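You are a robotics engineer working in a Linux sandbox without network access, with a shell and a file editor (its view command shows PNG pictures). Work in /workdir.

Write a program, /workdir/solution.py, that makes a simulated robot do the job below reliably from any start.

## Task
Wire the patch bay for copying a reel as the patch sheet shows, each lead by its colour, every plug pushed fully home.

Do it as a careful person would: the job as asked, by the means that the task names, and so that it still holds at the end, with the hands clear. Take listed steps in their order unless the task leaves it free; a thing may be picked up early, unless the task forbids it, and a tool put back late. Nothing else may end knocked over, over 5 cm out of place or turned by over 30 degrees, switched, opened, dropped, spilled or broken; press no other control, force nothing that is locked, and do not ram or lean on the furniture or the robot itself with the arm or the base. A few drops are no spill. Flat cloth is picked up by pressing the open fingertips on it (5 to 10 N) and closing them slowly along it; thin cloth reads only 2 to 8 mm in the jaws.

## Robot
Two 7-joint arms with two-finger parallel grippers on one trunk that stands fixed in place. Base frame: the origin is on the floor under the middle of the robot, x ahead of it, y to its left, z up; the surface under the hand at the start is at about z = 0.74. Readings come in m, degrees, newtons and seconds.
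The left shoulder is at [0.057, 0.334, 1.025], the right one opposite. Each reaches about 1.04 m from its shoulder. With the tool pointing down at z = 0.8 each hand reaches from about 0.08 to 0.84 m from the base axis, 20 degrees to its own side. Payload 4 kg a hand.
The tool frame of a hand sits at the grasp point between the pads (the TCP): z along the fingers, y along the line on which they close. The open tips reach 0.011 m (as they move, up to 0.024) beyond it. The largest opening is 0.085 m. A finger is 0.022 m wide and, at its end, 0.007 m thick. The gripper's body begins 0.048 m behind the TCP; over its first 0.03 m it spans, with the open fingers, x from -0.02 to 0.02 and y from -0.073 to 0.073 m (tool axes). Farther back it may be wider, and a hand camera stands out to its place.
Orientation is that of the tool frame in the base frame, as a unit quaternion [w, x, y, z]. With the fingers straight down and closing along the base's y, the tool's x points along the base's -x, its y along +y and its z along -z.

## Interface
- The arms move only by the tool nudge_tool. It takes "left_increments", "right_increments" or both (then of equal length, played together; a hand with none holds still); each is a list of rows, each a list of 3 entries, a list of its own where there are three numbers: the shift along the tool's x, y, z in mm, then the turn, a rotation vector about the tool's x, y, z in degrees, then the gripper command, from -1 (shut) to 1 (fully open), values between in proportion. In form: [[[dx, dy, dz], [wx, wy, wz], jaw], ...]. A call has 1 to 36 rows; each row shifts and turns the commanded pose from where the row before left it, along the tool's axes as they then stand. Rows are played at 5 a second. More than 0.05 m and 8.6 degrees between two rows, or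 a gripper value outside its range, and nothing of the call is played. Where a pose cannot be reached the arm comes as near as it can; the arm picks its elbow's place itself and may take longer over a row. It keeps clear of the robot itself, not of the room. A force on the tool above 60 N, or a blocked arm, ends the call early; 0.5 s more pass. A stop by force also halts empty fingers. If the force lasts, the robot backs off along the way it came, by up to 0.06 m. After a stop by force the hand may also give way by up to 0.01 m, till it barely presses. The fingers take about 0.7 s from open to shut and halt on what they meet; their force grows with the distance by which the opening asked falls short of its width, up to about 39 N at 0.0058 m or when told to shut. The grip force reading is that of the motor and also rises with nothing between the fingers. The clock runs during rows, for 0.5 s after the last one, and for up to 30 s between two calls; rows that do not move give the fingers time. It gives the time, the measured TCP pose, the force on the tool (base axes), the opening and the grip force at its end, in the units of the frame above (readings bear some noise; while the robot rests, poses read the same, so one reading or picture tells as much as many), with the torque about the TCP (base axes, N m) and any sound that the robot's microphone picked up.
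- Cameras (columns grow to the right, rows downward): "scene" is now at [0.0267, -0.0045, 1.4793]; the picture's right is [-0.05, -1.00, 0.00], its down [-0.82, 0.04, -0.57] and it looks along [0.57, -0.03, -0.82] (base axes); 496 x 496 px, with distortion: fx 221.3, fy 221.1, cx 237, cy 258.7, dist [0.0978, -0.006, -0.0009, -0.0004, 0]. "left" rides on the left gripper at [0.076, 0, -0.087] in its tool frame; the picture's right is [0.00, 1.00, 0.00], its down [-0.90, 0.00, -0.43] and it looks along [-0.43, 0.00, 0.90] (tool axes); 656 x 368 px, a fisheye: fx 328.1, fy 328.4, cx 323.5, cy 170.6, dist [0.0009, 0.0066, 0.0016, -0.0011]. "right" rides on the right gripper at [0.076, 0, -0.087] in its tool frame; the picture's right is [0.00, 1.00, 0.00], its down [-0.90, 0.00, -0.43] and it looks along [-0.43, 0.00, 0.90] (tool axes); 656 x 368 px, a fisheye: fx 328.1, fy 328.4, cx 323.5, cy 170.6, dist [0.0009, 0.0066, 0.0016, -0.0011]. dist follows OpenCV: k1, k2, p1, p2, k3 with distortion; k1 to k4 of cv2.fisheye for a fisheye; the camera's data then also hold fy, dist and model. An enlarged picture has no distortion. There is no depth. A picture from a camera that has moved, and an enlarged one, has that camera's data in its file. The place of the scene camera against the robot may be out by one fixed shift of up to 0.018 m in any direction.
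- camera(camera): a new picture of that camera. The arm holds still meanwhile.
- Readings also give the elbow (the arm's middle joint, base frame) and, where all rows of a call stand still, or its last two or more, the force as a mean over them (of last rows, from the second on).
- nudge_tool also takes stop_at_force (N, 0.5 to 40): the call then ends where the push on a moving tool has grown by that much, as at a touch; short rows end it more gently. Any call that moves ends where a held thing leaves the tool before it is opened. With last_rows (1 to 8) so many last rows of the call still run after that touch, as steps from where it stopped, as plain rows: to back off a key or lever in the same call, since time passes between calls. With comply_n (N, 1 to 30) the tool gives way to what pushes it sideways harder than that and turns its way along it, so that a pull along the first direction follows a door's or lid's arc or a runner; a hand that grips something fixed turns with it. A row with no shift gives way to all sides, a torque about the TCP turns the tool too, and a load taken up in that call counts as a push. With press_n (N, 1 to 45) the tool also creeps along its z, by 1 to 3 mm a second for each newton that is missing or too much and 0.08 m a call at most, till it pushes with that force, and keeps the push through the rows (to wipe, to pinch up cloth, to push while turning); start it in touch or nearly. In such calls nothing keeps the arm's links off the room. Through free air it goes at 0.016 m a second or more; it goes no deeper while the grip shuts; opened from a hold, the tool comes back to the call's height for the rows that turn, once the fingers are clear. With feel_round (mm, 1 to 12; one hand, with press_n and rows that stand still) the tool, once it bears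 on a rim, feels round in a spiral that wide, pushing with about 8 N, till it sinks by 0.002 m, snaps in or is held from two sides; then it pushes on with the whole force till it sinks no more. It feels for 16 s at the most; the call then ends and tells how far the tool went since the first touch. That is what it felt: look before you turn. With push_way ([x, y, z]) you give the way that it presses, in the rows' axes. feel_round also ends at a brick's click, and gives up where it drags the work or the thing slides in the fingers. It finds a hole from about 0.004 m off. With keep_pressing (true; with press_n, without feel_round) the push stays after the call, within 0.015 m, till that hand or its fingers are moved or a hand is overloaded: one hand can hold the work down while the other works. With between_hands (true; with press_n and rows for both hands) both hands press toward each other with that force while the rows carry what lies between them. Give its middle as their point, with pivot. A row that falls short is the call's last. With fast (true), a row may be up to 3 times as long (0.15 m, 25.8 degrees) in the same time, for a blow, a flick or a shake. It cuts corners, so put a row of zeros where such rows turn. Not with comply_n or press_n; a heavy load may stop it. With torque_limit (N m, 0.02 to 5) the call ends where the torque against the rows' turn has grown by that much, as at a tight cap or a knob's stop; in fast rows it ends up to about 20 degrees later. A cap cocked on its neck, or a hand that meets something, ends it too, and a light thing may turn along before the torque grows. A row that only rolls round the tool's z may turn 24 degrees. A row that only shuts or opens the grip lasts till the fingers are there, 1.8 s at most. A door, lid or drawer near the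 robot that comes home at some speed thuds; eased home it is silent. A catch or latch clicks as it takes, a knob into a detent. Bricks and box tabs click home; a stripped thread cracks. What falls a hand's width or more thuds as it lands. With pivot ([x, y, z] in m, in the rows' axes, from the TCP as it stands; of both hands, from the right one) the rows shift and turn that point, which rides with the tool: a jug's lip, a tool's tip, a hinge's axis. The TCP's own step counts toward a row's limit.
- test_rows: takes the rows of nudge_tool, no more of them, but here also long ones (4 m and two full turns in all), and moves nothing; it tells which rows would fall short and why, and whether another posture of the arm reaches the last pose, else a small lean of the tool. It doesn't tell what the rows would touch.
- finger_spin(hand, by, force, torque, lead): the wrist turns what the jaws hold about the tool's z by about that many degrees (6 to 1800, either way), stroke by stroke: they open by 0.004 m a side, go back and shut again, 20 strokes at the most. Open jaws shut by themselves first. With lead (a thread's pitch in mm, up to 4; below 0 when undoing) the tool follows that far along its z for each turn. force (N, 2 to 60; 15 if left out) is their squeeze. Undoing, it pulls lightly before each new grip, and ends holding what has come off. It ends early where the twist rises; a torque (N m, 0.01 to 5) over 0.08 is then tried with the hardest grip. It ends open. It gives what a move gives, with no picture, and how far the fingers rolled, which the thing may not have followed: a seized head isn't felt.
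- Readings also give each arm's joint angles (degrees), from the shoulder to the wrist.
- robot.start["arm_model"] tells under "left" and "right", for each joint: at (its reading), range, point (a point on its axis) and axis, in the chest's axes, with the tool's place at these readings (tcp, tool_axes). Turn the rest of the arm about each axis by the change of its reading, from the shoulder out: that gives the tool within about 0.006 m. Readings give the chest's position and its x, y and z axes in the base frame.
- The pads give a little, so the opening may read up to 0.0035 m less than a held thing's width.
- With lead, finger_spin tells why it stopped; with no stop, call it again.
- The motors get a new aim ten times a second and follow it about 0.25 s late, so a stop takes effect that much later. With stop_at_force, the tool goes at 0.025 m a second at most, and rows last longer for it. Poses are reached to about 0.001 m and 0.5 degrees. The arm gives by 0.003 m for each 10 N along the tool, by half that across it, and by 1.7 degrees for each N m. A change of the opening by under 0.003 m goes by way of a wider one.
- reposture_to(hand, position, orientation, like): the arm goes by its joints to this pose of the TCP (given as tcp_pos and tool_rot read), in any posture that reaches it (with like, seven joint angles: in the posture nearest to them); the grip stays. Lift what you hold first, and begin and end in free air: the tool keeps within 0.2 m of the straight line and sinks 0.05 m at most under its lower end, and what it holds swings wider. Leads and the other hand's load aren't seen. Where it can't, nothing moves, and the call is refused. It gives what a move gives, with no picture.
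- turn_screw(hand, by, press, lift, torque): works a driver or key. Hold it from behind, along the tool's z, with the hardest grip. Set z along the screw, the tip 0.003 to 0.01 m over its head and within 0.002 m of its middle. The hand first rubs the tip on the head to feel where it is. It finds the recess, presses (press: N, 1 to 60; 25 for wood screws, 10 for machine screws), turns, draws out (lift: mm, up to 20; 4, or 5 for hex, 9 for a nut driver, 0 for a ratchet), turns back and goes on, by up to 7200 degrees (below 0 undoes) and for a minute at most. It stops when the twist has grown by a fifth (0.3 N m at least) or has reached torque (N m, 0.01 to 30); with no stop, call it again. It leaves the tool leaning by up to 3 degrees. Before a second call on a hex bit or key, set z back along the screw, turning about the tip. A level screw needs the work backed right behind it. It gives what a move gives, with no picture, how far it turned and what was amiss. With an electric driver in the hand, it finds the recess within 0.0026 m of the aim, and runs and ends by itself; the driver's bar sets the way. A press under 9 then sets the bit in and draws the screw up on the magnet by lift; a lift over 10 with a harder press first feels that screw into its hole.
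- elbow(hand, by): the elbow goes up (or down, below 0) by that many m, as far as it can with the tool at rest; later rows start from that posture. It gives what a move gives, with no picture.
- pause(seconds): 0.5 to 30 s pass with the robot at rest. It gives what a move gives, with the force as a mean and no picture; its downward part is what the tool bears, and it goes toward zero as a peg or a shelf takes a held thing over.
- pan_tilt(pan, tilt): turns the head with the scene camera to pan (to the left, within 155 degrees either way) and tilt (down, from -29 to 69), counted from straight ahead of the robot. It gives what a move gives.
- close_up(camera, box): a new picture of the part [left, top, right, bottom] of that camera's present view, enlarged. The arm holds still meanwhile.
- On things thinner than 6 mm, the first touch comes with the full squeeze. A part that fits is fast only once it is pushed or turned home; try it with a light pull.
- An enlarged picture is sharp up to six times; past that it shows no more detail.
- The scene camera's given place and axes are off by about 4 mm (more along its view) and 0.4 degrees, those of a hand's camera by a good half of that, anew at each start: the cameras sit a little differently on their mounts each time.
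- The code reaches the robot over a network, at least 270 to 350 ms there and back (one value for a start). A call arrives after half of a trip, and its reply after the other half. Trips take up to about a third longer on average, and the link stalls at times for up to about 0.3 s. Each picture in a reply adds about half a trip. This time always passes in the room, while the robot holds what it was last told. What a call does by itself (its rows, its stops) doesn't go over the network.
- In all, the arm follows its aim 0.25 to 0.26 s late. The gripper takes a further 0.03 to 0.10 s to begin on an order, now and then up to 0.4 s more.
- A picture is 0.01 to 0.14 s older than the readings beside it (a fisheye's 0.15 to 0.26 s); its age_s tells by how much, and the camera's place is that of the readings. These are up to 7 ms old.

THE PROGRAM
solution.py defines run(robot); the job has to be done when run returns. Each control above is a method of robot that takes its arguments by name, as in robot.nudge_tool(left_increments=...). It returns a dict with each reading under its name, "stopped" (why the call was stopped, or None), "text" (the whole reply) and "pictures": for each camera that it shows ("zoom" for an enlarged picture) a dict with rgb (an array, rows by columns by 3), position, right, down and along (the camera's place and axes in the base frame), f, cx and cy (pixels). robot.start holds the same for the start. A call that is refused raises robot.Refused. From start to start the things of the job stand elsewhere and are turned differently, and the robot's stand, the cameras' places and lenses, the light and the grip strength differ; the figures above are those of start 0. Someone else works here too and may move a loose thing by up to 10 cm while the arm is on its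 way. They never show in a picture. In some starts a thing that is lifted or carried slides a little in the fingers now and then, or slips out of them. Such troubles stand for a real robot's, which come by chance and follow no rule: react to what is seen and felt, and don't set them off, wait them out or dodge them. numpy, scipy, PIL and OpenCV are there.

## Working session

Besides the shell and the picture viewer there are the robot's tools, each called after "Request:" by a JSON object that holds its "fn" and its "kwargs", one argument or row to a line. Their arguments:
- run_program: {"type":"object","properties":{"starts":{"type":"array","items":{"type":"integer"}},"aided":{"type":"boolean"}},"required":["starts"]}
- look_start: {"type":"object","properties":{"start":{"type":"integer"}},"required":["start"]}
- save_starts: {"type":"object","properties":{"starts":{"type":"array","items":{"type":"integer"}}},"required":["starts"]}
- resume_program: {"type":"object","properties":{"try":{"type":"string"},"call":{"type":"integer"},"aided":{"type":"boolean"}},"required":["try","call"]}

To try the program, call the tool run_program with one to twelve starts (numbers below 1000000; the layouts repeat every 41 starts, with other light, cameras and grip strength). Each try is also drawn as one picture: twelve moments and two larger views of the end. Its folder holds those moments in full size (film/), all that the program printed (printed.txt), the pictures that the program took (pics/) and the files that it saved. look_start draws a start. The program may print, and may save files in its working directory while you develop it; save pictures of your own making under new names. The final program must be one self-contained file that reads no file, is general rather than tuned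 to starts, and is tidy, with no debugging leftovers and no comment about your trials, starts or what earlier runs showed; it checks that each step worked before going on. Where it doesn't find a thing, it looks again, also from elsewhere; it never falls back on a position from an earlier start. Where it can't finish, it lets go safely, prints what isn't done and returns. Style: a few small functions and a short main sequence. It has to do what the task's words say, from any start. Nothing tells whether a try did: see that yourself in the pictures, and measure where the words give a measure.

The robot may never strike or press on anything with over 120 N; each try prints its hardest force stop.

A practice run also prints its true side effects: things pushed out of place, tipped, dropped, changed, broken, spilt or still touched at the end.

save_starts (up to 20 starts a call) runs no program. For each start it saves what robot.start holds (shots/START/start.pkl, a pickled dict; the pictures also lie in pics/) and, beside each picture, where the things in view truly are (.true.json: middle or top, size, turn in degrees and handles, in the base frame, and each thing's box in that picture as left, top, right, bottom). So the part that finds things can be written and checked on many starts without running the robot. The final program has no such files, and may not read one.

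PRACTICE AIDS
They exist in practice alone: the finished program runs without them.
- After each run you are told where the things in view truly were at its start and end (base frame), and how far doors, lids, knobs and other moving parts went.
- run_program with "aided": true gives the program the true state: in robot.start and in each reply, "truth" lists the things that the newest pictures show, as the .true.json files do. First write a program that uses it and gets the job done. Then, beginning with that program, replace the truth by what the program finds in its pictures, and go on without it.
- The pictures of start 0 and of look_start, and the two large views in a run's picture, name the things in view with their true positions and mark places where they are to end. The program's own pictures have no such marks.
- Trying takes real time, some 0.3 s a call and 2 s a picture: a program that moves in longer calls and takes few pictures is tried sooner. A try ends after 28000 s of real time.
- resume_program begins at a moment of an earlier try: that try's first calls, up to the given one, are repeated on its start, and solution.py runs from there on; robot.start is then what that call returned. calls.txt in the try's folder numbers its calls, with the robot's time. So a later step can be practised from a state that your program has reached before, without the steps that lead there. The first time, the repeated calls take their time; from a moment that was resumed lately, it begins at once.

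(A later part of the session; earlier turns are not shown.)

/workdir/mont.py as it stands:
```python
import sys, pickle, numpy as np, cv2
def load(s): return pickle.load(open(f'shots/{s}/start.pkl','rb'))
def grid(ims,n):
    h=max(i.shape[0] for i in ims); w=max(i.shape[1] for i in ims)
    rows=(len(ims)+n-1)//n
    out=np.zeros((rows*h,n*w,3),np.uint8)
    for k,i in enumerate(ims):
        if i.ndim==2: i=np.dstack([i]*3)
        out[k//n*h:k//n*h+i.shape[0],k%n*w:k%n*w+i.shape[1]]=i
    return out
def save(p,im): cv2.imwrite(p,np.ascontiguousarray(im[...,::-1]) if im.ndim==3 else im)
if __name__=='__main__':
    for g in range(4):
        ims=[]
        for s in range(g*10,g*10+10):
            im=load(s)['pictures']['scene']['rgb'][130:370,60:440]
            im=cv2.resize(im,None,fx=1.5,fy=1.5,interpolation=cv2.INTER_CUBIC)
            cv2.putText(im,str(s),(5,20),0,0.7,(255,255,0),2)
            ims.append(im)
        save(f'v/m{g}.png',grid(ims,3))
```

View /workdir/v/m0.png

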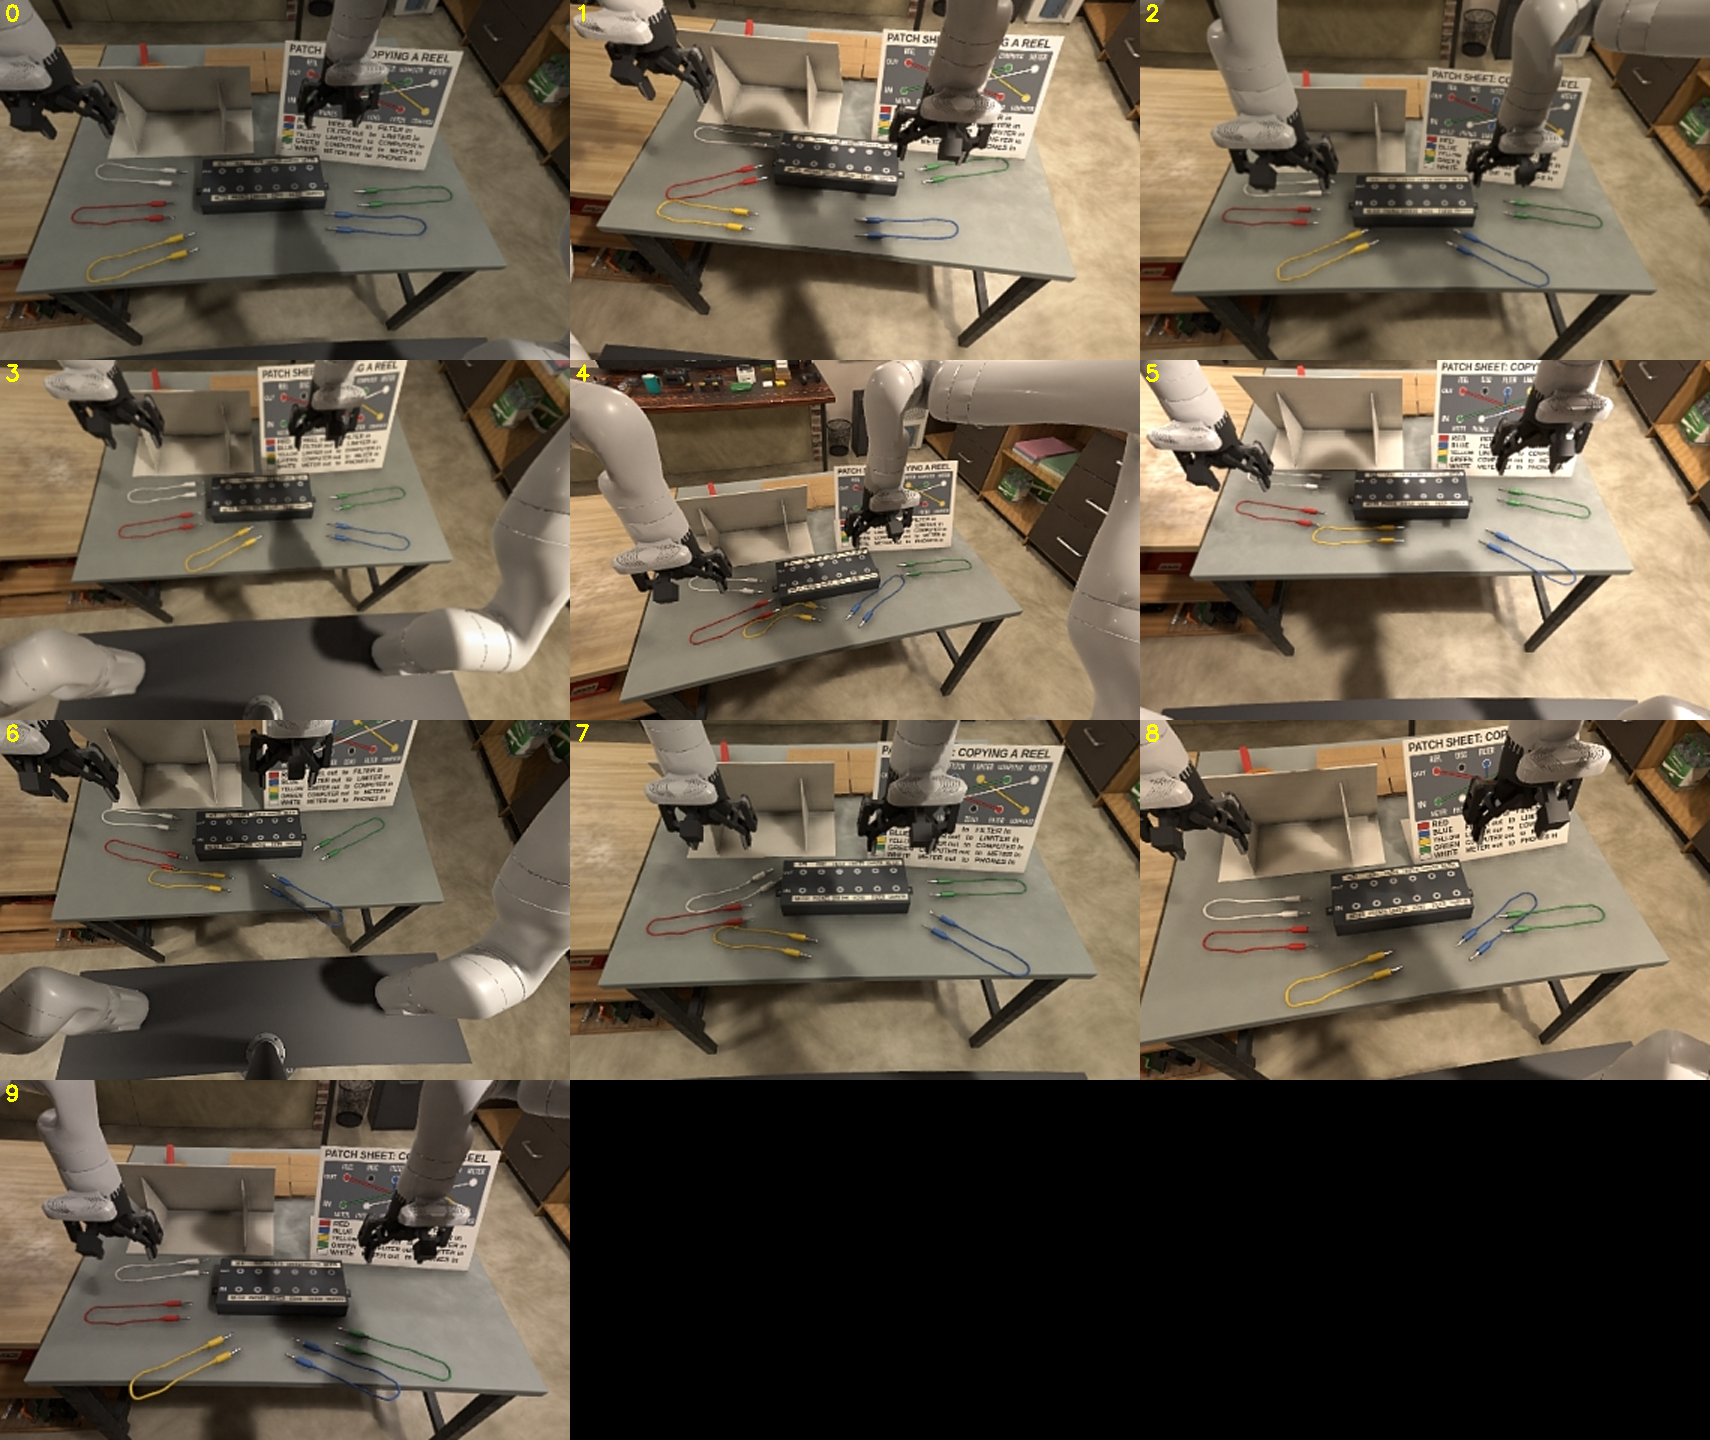

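View /workdir/v/m1.png

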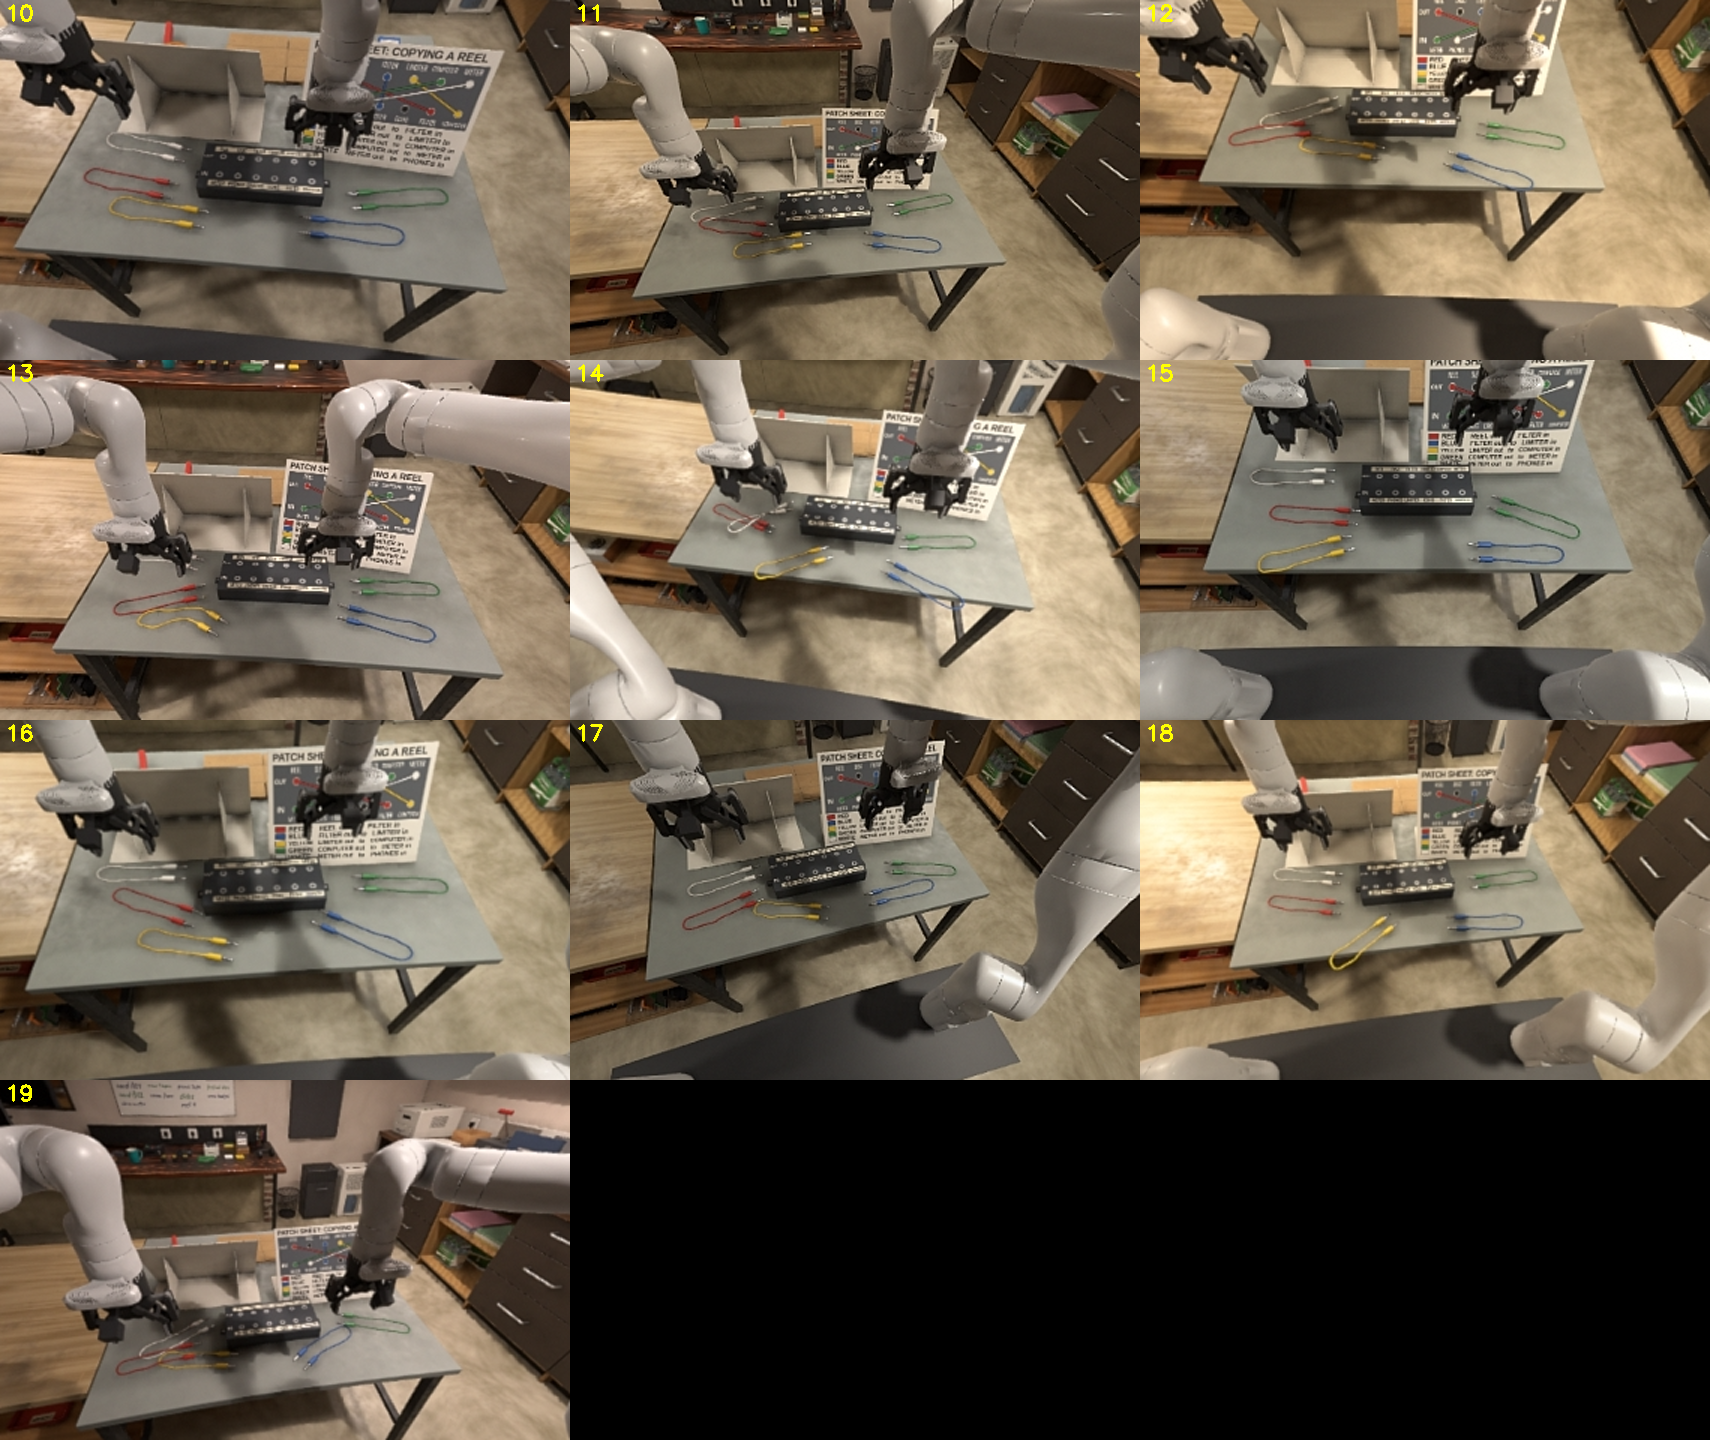

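View /workdir/v/m2.png

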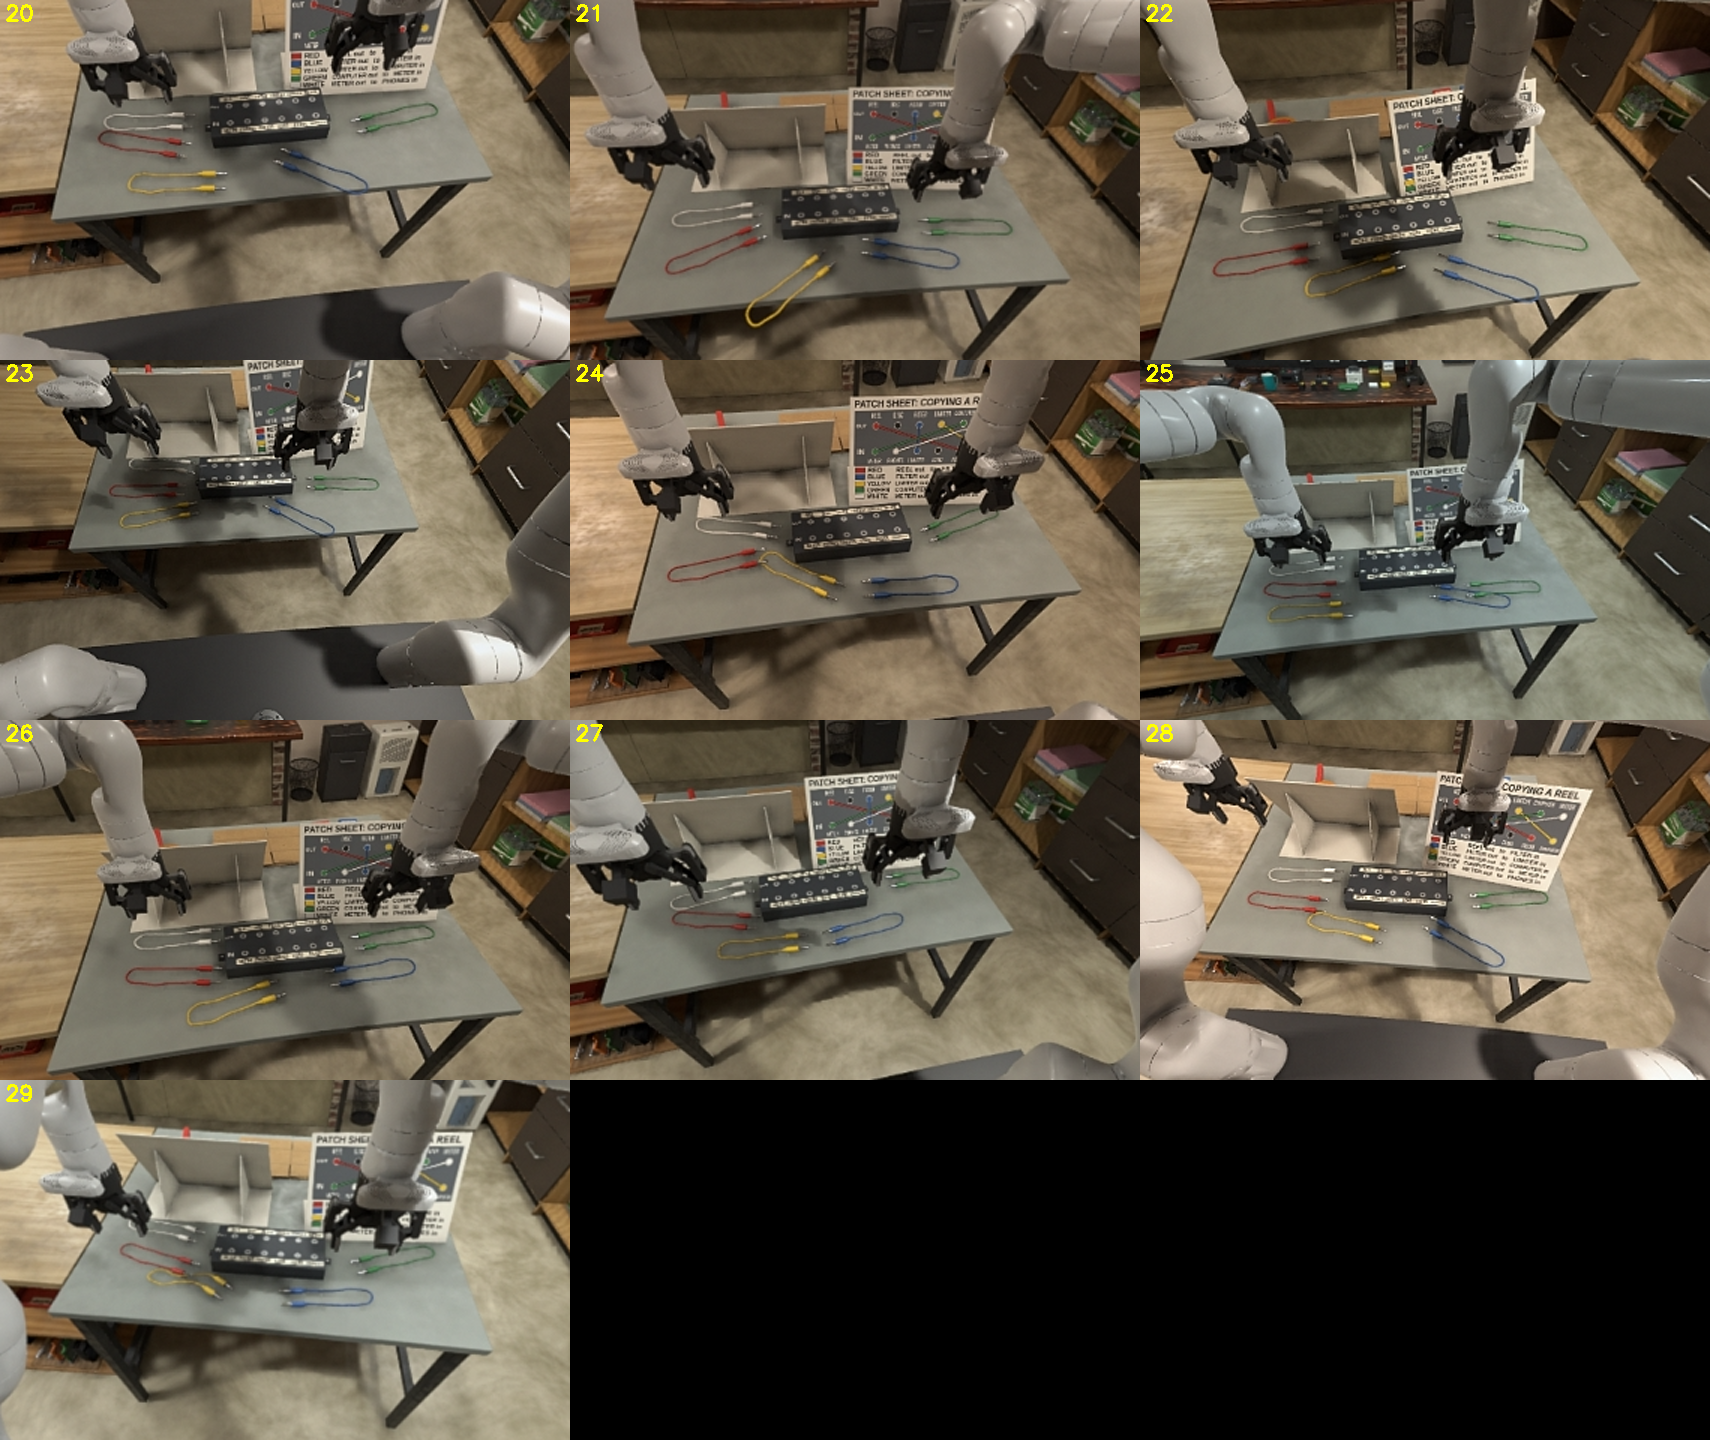

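View /workdir/v/m3.png

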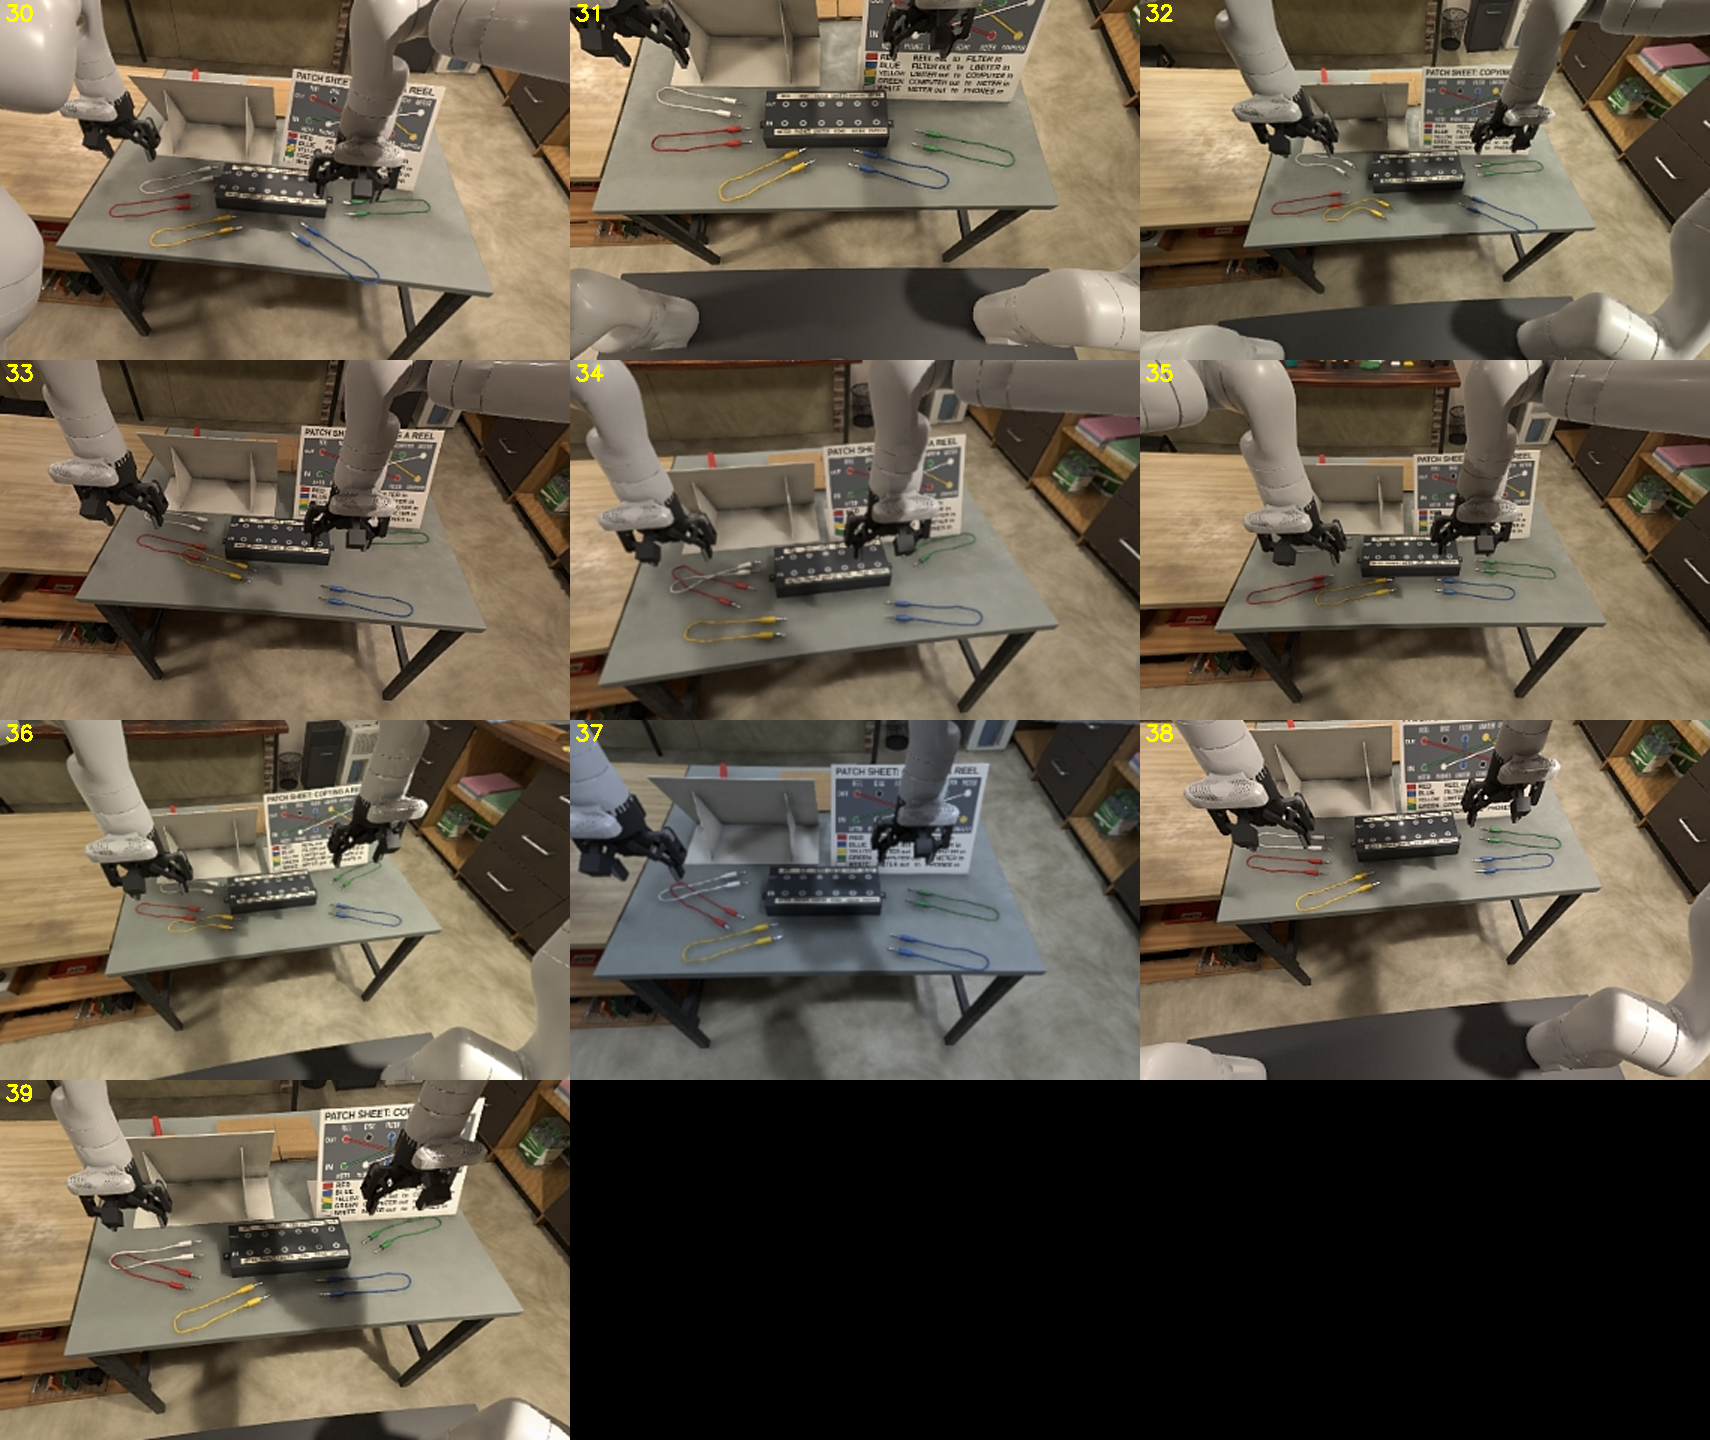

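```bash
cd /workdir; cat > lib0.py <<'E'
import numpy as np, cv2, pickle, json
from scipy.spatial.transform import Rotation as Rot
def quat_R(q): return Rot.from_quat([q[1],q[2],q[3],q[0]]).as_matrix()
DOWN=np.diag([-1.,1,-1])
def Rz(d): return Rot.from_euler('z',d,degrees=True).as_matrix()
def Ry(d): return Rot.from_euler('y',d,degrees=True).as_matrix()
def Rx(d): return Rot.from_euler('x',d,degrees=True).as_matrix()
class Rig:
    def __init__(s,robot):
        s.r=robot; s.last=robot.start; s.jaw={'left':1.,'right':1.}
    def pose(s,h): return np.array(s.last[h+'_tcp_pos']),quat_R(s.last[h+'_tool_rot'])
    def rows(s,h,p1,R1,step=0.04,turn=8.,start=None):
        p0,R0=start or s.pose(h)
        w=Rot.from_matrix(R0.T@R1).as_rotvec()
        n=max(1,int(np.ceil(max(np.linalg.norm(p1-p0)/step,np.degrees(np.linalg.norm(w))/turn))))
        out=[];R=R0
        for i in range(n):
            out.append([(R.T@(p1-p0)/n*1000).tolist(),np.degrees(w/n).tolist(),s.jaw[h]])
            R=R@Rot.from_rotvec(w/n).as_matrix()
        return out
    def play(s,h,rows,**k):
        for i in range(0,len(rows),36):
            s.last=s.r.nudge_tool(**{h+'_increments':rows[i:i+36]},**k)
            if s.last['stopped']: print('STOP',s.last['stopped']); break
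        return s.last
    def go(s,h,p,R=None,step=0.04,turn=8.,**k):
        R=s.pose(h)[1] if R is None else R
        r=s.play(h,s.rows(h,np.array(p,float),R,step,turn),**k)
        q,Q=s.pose(h)
        print(h,'go',np.round(p,4),'err mm',np.round((q-p)*1000,1),'deg',np.round(np.degrees(Rot.from_matrix(Q@R.T).as_rotvec()),2),'F',r[h+'_force'],'J',r[h+'_joint angles'],'t',r['time_s'],list(r['pictures']))
        return r
    def grip(s,h,j):
        s.jaw[h]=j; r=s.play(h,[[[0,0,0],[0,0,0],j]])
        print(h,'grip',j,r[h+'_gripper_width'],r[h+'_finger_force'],r[h+'_force'])
        return r
E
cat lib0.py > solution.py; cat >> solution.py <<'E'
def run(robot):
    g=Rig(robot)
    print(json.dumps(robot.start.get('truth')))
    print([m for m in dir(robot) if not m.startswith('_')])
    r=g.go('right',[0.35,-0.5,1.0]); print(r['text']); print(r.keys())
    r=g.go('left',[0.35,0.5,1.0])
    r=robot.camera(camera='scene'); print(r['text']); print(r.keys())
    r=robot.close_up(camera='scene',box=[235,145,375,255]); print(r['text'])
    print({k:(v if k!='rgb' else v.shape) for k,v in r['pictures']['zoom'].items()})
    r=robot.close_up(camera='scene',box=[180,210,290,290])
    r=robot.close_up(camera='scene',box=[100,220,210,330])
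    g.go('left',[0.55,0.0,0.93])
    r=robot.camera(camera='left')
    r=robot.close_up(camera='left',box=[200,20,450,200]); print(r['text'])
    print({k:(v if k!='rgb' else v.shape) for k,v in r['pictures']['zoom'].items()})
    g.go('left',[0.495,0.236,0.9])
    g.go('left',[0.473,0.25,0.8],Rz(-90)@DOWN)
    r=robot.camera(camera='left')
    r=robot.close_up(camera='left',box=[220,60,430,260])
    print(json.dumps(r.get('truth')))
E
```

```text
(no output)
```

Request:
{"fn": "run_program", "kwargs": {
  "starts": [0],
  "aided": true
}}

```text
start 0: the program ran to its end; ended at 19 s after 13 calls; force stops 0; side effects: none; picture: runs/004_start0/film.png
truly, at the start (base frame, m): patch lead middle [0.495, 0.366, 0.743]; jack plug middle [0.473, 0.236, 0.747], turned 165.0 degrees; jack plug middle [0.517, 0.236, 0.747], turned 107.0 degrees; patch lead middle [0.424, -0.348, 0.743]; jack plug middle [0.415, -0.217, 0.747], turned 53.0 degrees; jack plug middle [0.459, -0.221, 0.747], turned 155.0 degrees; patch lead middle [0.359, 0.299, 0.743]; jack plug middle [0.372, 0.169, 0.747], turned 161.0 degrees; jack plug middle [0.415, 0.18, 0.747], turned 178.0 degrees; patch lead middle [0.512, -0.442, 0.743]; jack plug middle [0.485, -0.314, 0.747], turned 169.0 degrees; jack plug middle [0.529, -0.312, 0.747], turned 90.0 degrees; patch lead middle [0.627, 0.348, 0.743]; jack plug middle [0.582, 0.225, 0.747], turned 71.0 degrees; jack plug middle [0.625, 0.218, 0.747], turned 153.0 degrees; patch sheet middle [0.728, -0.297, 0.873], turned -102.0 degrees
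truly, at the end (base frame, m): patch lead middle [0.495, 0.366, 0.743]; jack plug middle [0.473, 0.236, 0.747], turned 165.0 degrees; jack plug middle [0.517, 0.236, 0.747], turned 107.0 degrees; patch lead middle [0.424, -0.348, 0.743]; jack plug middle [0.415, -0.217, 0.747], turned 53.0 degrees; jack plug middle [0.459, -0.221, 0.747], turned 155.0 degrees; patch lead middle [0.359, 0.299, 0.743]; jack plug middle [0.372, 0.169, 0.747], turned 161.0 degrees; jack plug middle [0.415, 0.18, 0.747], turned 178.0 degrees; patch lead middle [0.512, -0.442, 0.743]; jack plug middle [0.485, -0.314, 0.747], turned 169.0 degrees; jack plug middle [0.529, -0.312, 0.747], turned 90.0 degrees; patch lead middle [0.627, 0.348, 0.743]; jack plug middle [0.582, 0.225, 0.747], turned 71.0 degrees; jack plug middle [0.625, 0.218, 0.747], turned 153.0 degrees; return box leaflet middle [0.781, 0.2, 0.873], turned 90.0 degrees
.0, 90.0, 117.3, 175.2] t 18.3 []
[{"name": "patch lead", "centre": [0.495, 0.366, 0.743], "corners": [[0.515, 0.445, 0.742], [0.481, 0.447, 0.742], [0.473, 0.272, 0.747], [0.517, 0.272, 0.747]], "top_z": 0.747}, {"name": "jack plug", "centre": [0.473, 0.236, 0.747], "size": [0.015, 0.015, 0.076], "yaw": 165.0, "tilt": 90, "foot_top_z": [0.74, 0.755]}, {"name": "jack plug", "centre": [0.517, 0.236, 0.747], "size": [0.015, 0.015, 0.076], "yaw": 107.0, "tilt": 90, "foot_top_z": [0.74, 0.755]}, {"name": "patch lead", "centre": [0.424, -0.348, 0.743], "corners": [[0.412, -0.253, 0.747], [0.402, -0.42, 0.742], [0.434, -0.427, 0.742], [0.456, -0.257, 0.747]], "top_z": 0.747}, {"name": "jack plug", "centre": [0.415, -0.217, 0.747], "size": [0.015, 0.015, 0.076], "yaw": 53.0, "tilt": 90, "foot_top_z": [0.74, 0.755]}, {"name": "jack plug", "centre": [0.459, -0.221, 0.747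], "size": [0.015, 0.015, 0.076], "yaw": 155.0, "tilt": 90, "foot_top_z": [0.74, 0.755]}, {"name": "patch lead", "centre": [0.359, 0.299, 0.743], "corners": [[0.359, 0.374, 0.742], [0.322, 0.368, 0.742], [0.363, 0.203, 0.747], [0.405, 0.215, 0.747]], "top_z": 0.747}, {"name": "jack plug", "centre": [0.372, 0.169, 0.747], "size": [0.015, 0.015, 0.076], "yaw": 161.0, "tilt": 90, "foot_top_z": [0.74, 0.755]}, {"name": "jack plug", "centre": [0.415, 0.18, 0.747], "size": [0.015, 0.015, 0.076], "yaw": 178.0, "tilt": 90, "foot_top_z": [0.74, 0.755]}, {"name": "patch lead", "centre": [0.512, -0.442, 0.743], "corners": [[0.531, -0.348, 0.747], [0.487, -0.349, 0.747], [0.496, -0.522, 0.742], [0.529, -0.521, 0.742]], "top_z": 0.747}, {"name": "jack plug", "centre": [0.485, -0.314, 0.747], "size": [0.015, 0.015, 0.076], "yaw": 169.0, "tilt": 90, "foot_top_z": [0.74, 0.755]}, {"name": "jack plug", "centre": [0.529, -0.312, 0.747], "size": [0.015, 0.015, 0.076], "yaw": 90.0, "tilt": 90, "foot_top_z": [0.74, 0.755]}, {"name": "patch lead", "centre": [0.627, 0.348, 0.743], "corners": [[0.626, 0.424, 0.742], [0.589, 0.261, 0.747], [0.632, 0.253, 0.747], [0.658, 0.421, 0.742]], "top_z": 0.747}, {"name": "jack plug", "centre": [0.582, 0.225, 0.747], "size": [0.015, 0.015, 0.076], "yaw": 71.0, "tilt": 90, "foot_top_z": [0.74, 0.755]}, {"name": "jack plug", "centre": [0.625, 0.218, 0.747], "size": [0.015, 0.015, 0.076], "yaw": 153.0, "tilt": 90, "foot_top_z": [0.74, 0.755]}, {"name": "return box leaflet", "centre": [0.781, 0.2, 0.873], "size": [0.42, 0.193, 0.265], "yaw": 90.0, "tilt": 0, "foot_top_z": [0.74, 1.005]}]
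```

```bash
cd /workdir/runs/004_start0; cut -c1-400 printed.txt; ls -R .; cat calls.txt | cut -c1-200
```

```text
[{"name": "patch lead", "centre": [0.495, 0.366, 0.743], "corners": [[0.515, 0.445, 0.742], [0.481, 0.447, 0.742], [0.473, 0.272, 0.747], [0.517, 0.272, 0.747]], "top_z": 0.747}, {"name": "jack plug", "centre": [0.473, 0.236, 0.747], "size": [0.015, 0.015, 0.076], "yaw": 165.0, "tilt": 90, "foot_top_z": [0.74, 0.755]}, {"name": "jack plug", "centre": [0.517, 0.236, 0.747], "size": [0.015, 0.015, 0
['Refused', 'start']
right go [ 0.35 -0.5   1.  ] err mm [-1.1 -1.  -0.1] deg [ 0.23 -0.34  0.  ] F [0.2, 0.5, -0.3] J [-90.8, 29.6, -86.4, 106.6, 30.7, 73.6, 175.5] t 2.8 []
time_s: 2.8
left_tcp_pos: [0.4622, 0.2861, 1.0648]
left_tool_rot: [0.0, 0.0, 1.0, 0.0]
left_force: [-0.7, 0.0, 0.3]
left_wrist_torque: [0.0, 0.01, 0.0]
left_gripper_width: 0.0851
left_finger_force: 0.0
left_joint angles: [-37.6, 25.1, -66.0, 86.4, 22.9, 83.4, 151.0]
left_elbow: [0.1932, 0.4436, 1.4064]
right_tcp_pos: [0.3489, -0.501, 0.9999]
right_tool_rot: [0.003, 0.0, 1.0, 0.002]
right_force: [0.2, 0.5, -0.3]
right_wrist_torque: [0.0, 0.02, 0.0]
right_gripper_width: 0.0852
right_finger_force: 0.0
right_joint angles: [-90.8, 29.6, -86.4, 106.6, 30.7, 73.6, 175.5]
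right_elbow: [0.0455, -0.5331, 1.3932]
right joints allow a turn about the tool's z of: [360.0, -40.0]
chest position: [0.0, 0.0001, 1.0247]
chest axes: [[1.0, -0.0001, 0.0], [0.0001, 1.0, 0.0], [0.0, 0.0, 1.0]]
head pan, tilt: [-3.1, 55.2]
dict_keys(['stopped', 'text', 'time_s', 'left_tcp_pos', 'left_tool_rot', 'left_force', 'left_wrist_torque', 'left_gripper_width', 'left_finger_force', 'left_joint angles', 'left_elbow', 'right_tcp_pos', 'right_tool_rot', 'right_force', 'right_wrist_torque', 'right_gripper_width', 'right_finger_force', 'right_joint angles', 'right_elbow', "right joints allow a turn about the tool's z of", 'chest po
left go [0.35 0.5  1.  ] err mm [ 0.5 -0.9 -0.4] deg [-0.11 -0.11  0.  ] F [-1.0, 0.6, 0.3] J [-88.4, 40.9, -97.4, 106.5, 40.9, 82.2, 162.0] t 5.2 []
taken
dict_keys(['stopped', 'text', 'taken', 'truth', 'pictures'])
3.66 times; it has an f, cx and cy of its own
{'position': array([ 0.0267, -0.0045,  1.4793]), 'right': array([-0.0538, -0.9985,  0.    ]), 'down': array([-0.8204,  0.0442, -0.57  ]), 'along': array([ 0.5692, -0.0307, -0.8216]), 'f': 810.7, 'cx': 7.1, 'cy': 457.5, 'age_s': 0.025, 'rgb': (496, 496, 3)}
left go [0.55 0.   0.93] err mm [-1.1  1.9 -2.1] deg [0.11 0.11 0.  ] F [0.1, 0.4, -0.4] J [10.2, 55.6, -59.9, 62.6, 45.9, 83.8, 119.2] t 11.4 []
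2.31 times; it has an f, cx and cy of its own
{'position': array([0.473 , 0.0014, 1.0154]), 'right': array([6.e-04, 1.e+00, 1.e-04]), 'down': array([ 9.029e-01, -6.000e-04,  4.298e-01]), 'along': array([ 4.298e-01, -2.000e-04, -9.029e-01]), 'f': 757.6, 'cx': 323.5, 'cy': 489.8, 'age_s': 0.249, 'rgb': (656, 656, 3)}
left go [0.495 0.236 0.9  ] err mm [-1.1  4.3  1.3] deg [-0.11 -0.11  0.  ] F [0.5, -0.2, 0.4] J [-27.6, 45.4, -67.3, 98.4, 45.1, 67.9, 127.8] t 14.6 []
left go [0.473 0.25  0.8  ] err mm [ 5.5 -5.2 14.2] deg [ 0.    0.   14.22] F [-0.9, 0.3, -0.3] J [-24.7, 97.8, -116.3, 107.0, 90.0, 117.3, 175.2] t 18.3 []
[{"name": "patch lead", "centre": [0.495, 0.366, 0.743], "corners": [[0.515, 0.445, 0.742], [0.481, 0.447, 0.742], [0.473, 0.272, 0.747], [0.517, 0.272, 0.747]], "top_z": 0.747}, {"name": "jack plug", "centre": [0.473, 0.236, 0.747], "size": [0.015, 0.015, 0.076], "yaw": 165.0, "tilt": 90, "foot_top_z": [0.74, 0.755]}, {"name": "jack plug", "centre": [0.517, 0.236, 0.747], "size": [0.015, 0.015, 0
.:
calls.txt
film
film.png
pics
printed.txt
solution.py

./film:
00_0s.png
01_0s.png
02_5s.png
03_5s.png
04_5s.png
05_5s.png
06_11s.png
07_11s.png
08_18s.png
09_18s.png
10_19s.png
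11_19s.png

./pics:
000_left.json
000_left.png
000_right.json
000_right.png
000_scene.json
000_scene.png
004_scene.json
004_scene.png
005_zoom.json
005_zoom.png
006_zoom.json
006_zoom.png
007_zoom.json
007_zoom.png
010_left.json
010_left.png
011_zoom.json
011_zoom.png
015_left.json
015_left.png
016_zoom.json
016_zoom.png
1 2.8 s nudge_tool
2 5.2 s nudge_tool
3 5.5 s camera
4 5.9 s close_up
5 6.4 s close_up
6 6.8 s close_up
7 11.4 s nudge_tool
8 11.7 s camera
9 12.1 s close_up
10 14.6 s nudge_tool
11 18.3 s nudge_tool
12 18.6 s camera
13 19.1 s close_up
```

```bash
cd /workdir; cat > g.py <<'E'
import sys, cv2, numpy as np
from mont import grid
# usage: g.py out ncols scale files...
out,n,sc=sys.argv[1],int(sys.argv[2]),float(sys.argv[3])
ims=[]
for f in sys.argv[4:]:
    im=cv2.imread(f); im=cv2.resize(im,None,fx=sc,fy=sc,interpolation=cv2.INTER_AREA if sc<1 else cv2.INTER_CUBIC)
    cv2.putText(im,f.split('/')[-1][:-4],(3,14),0,0.45,(0,255,255),1); ims.append(im)
cv2.imwrite(out,grid(ims,n))
E
cd runs/004_start0/pics; python3 /workdir/g.py /workdir/v/a.png 3 1 005_zoom.png 006_zoom.png 007_zoom.png 010_left.png 011_zoom.png 016_zoom.png 015_left.png 2>&1 || (cd /workdir; echo fail)
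```

```text
(no output)
```

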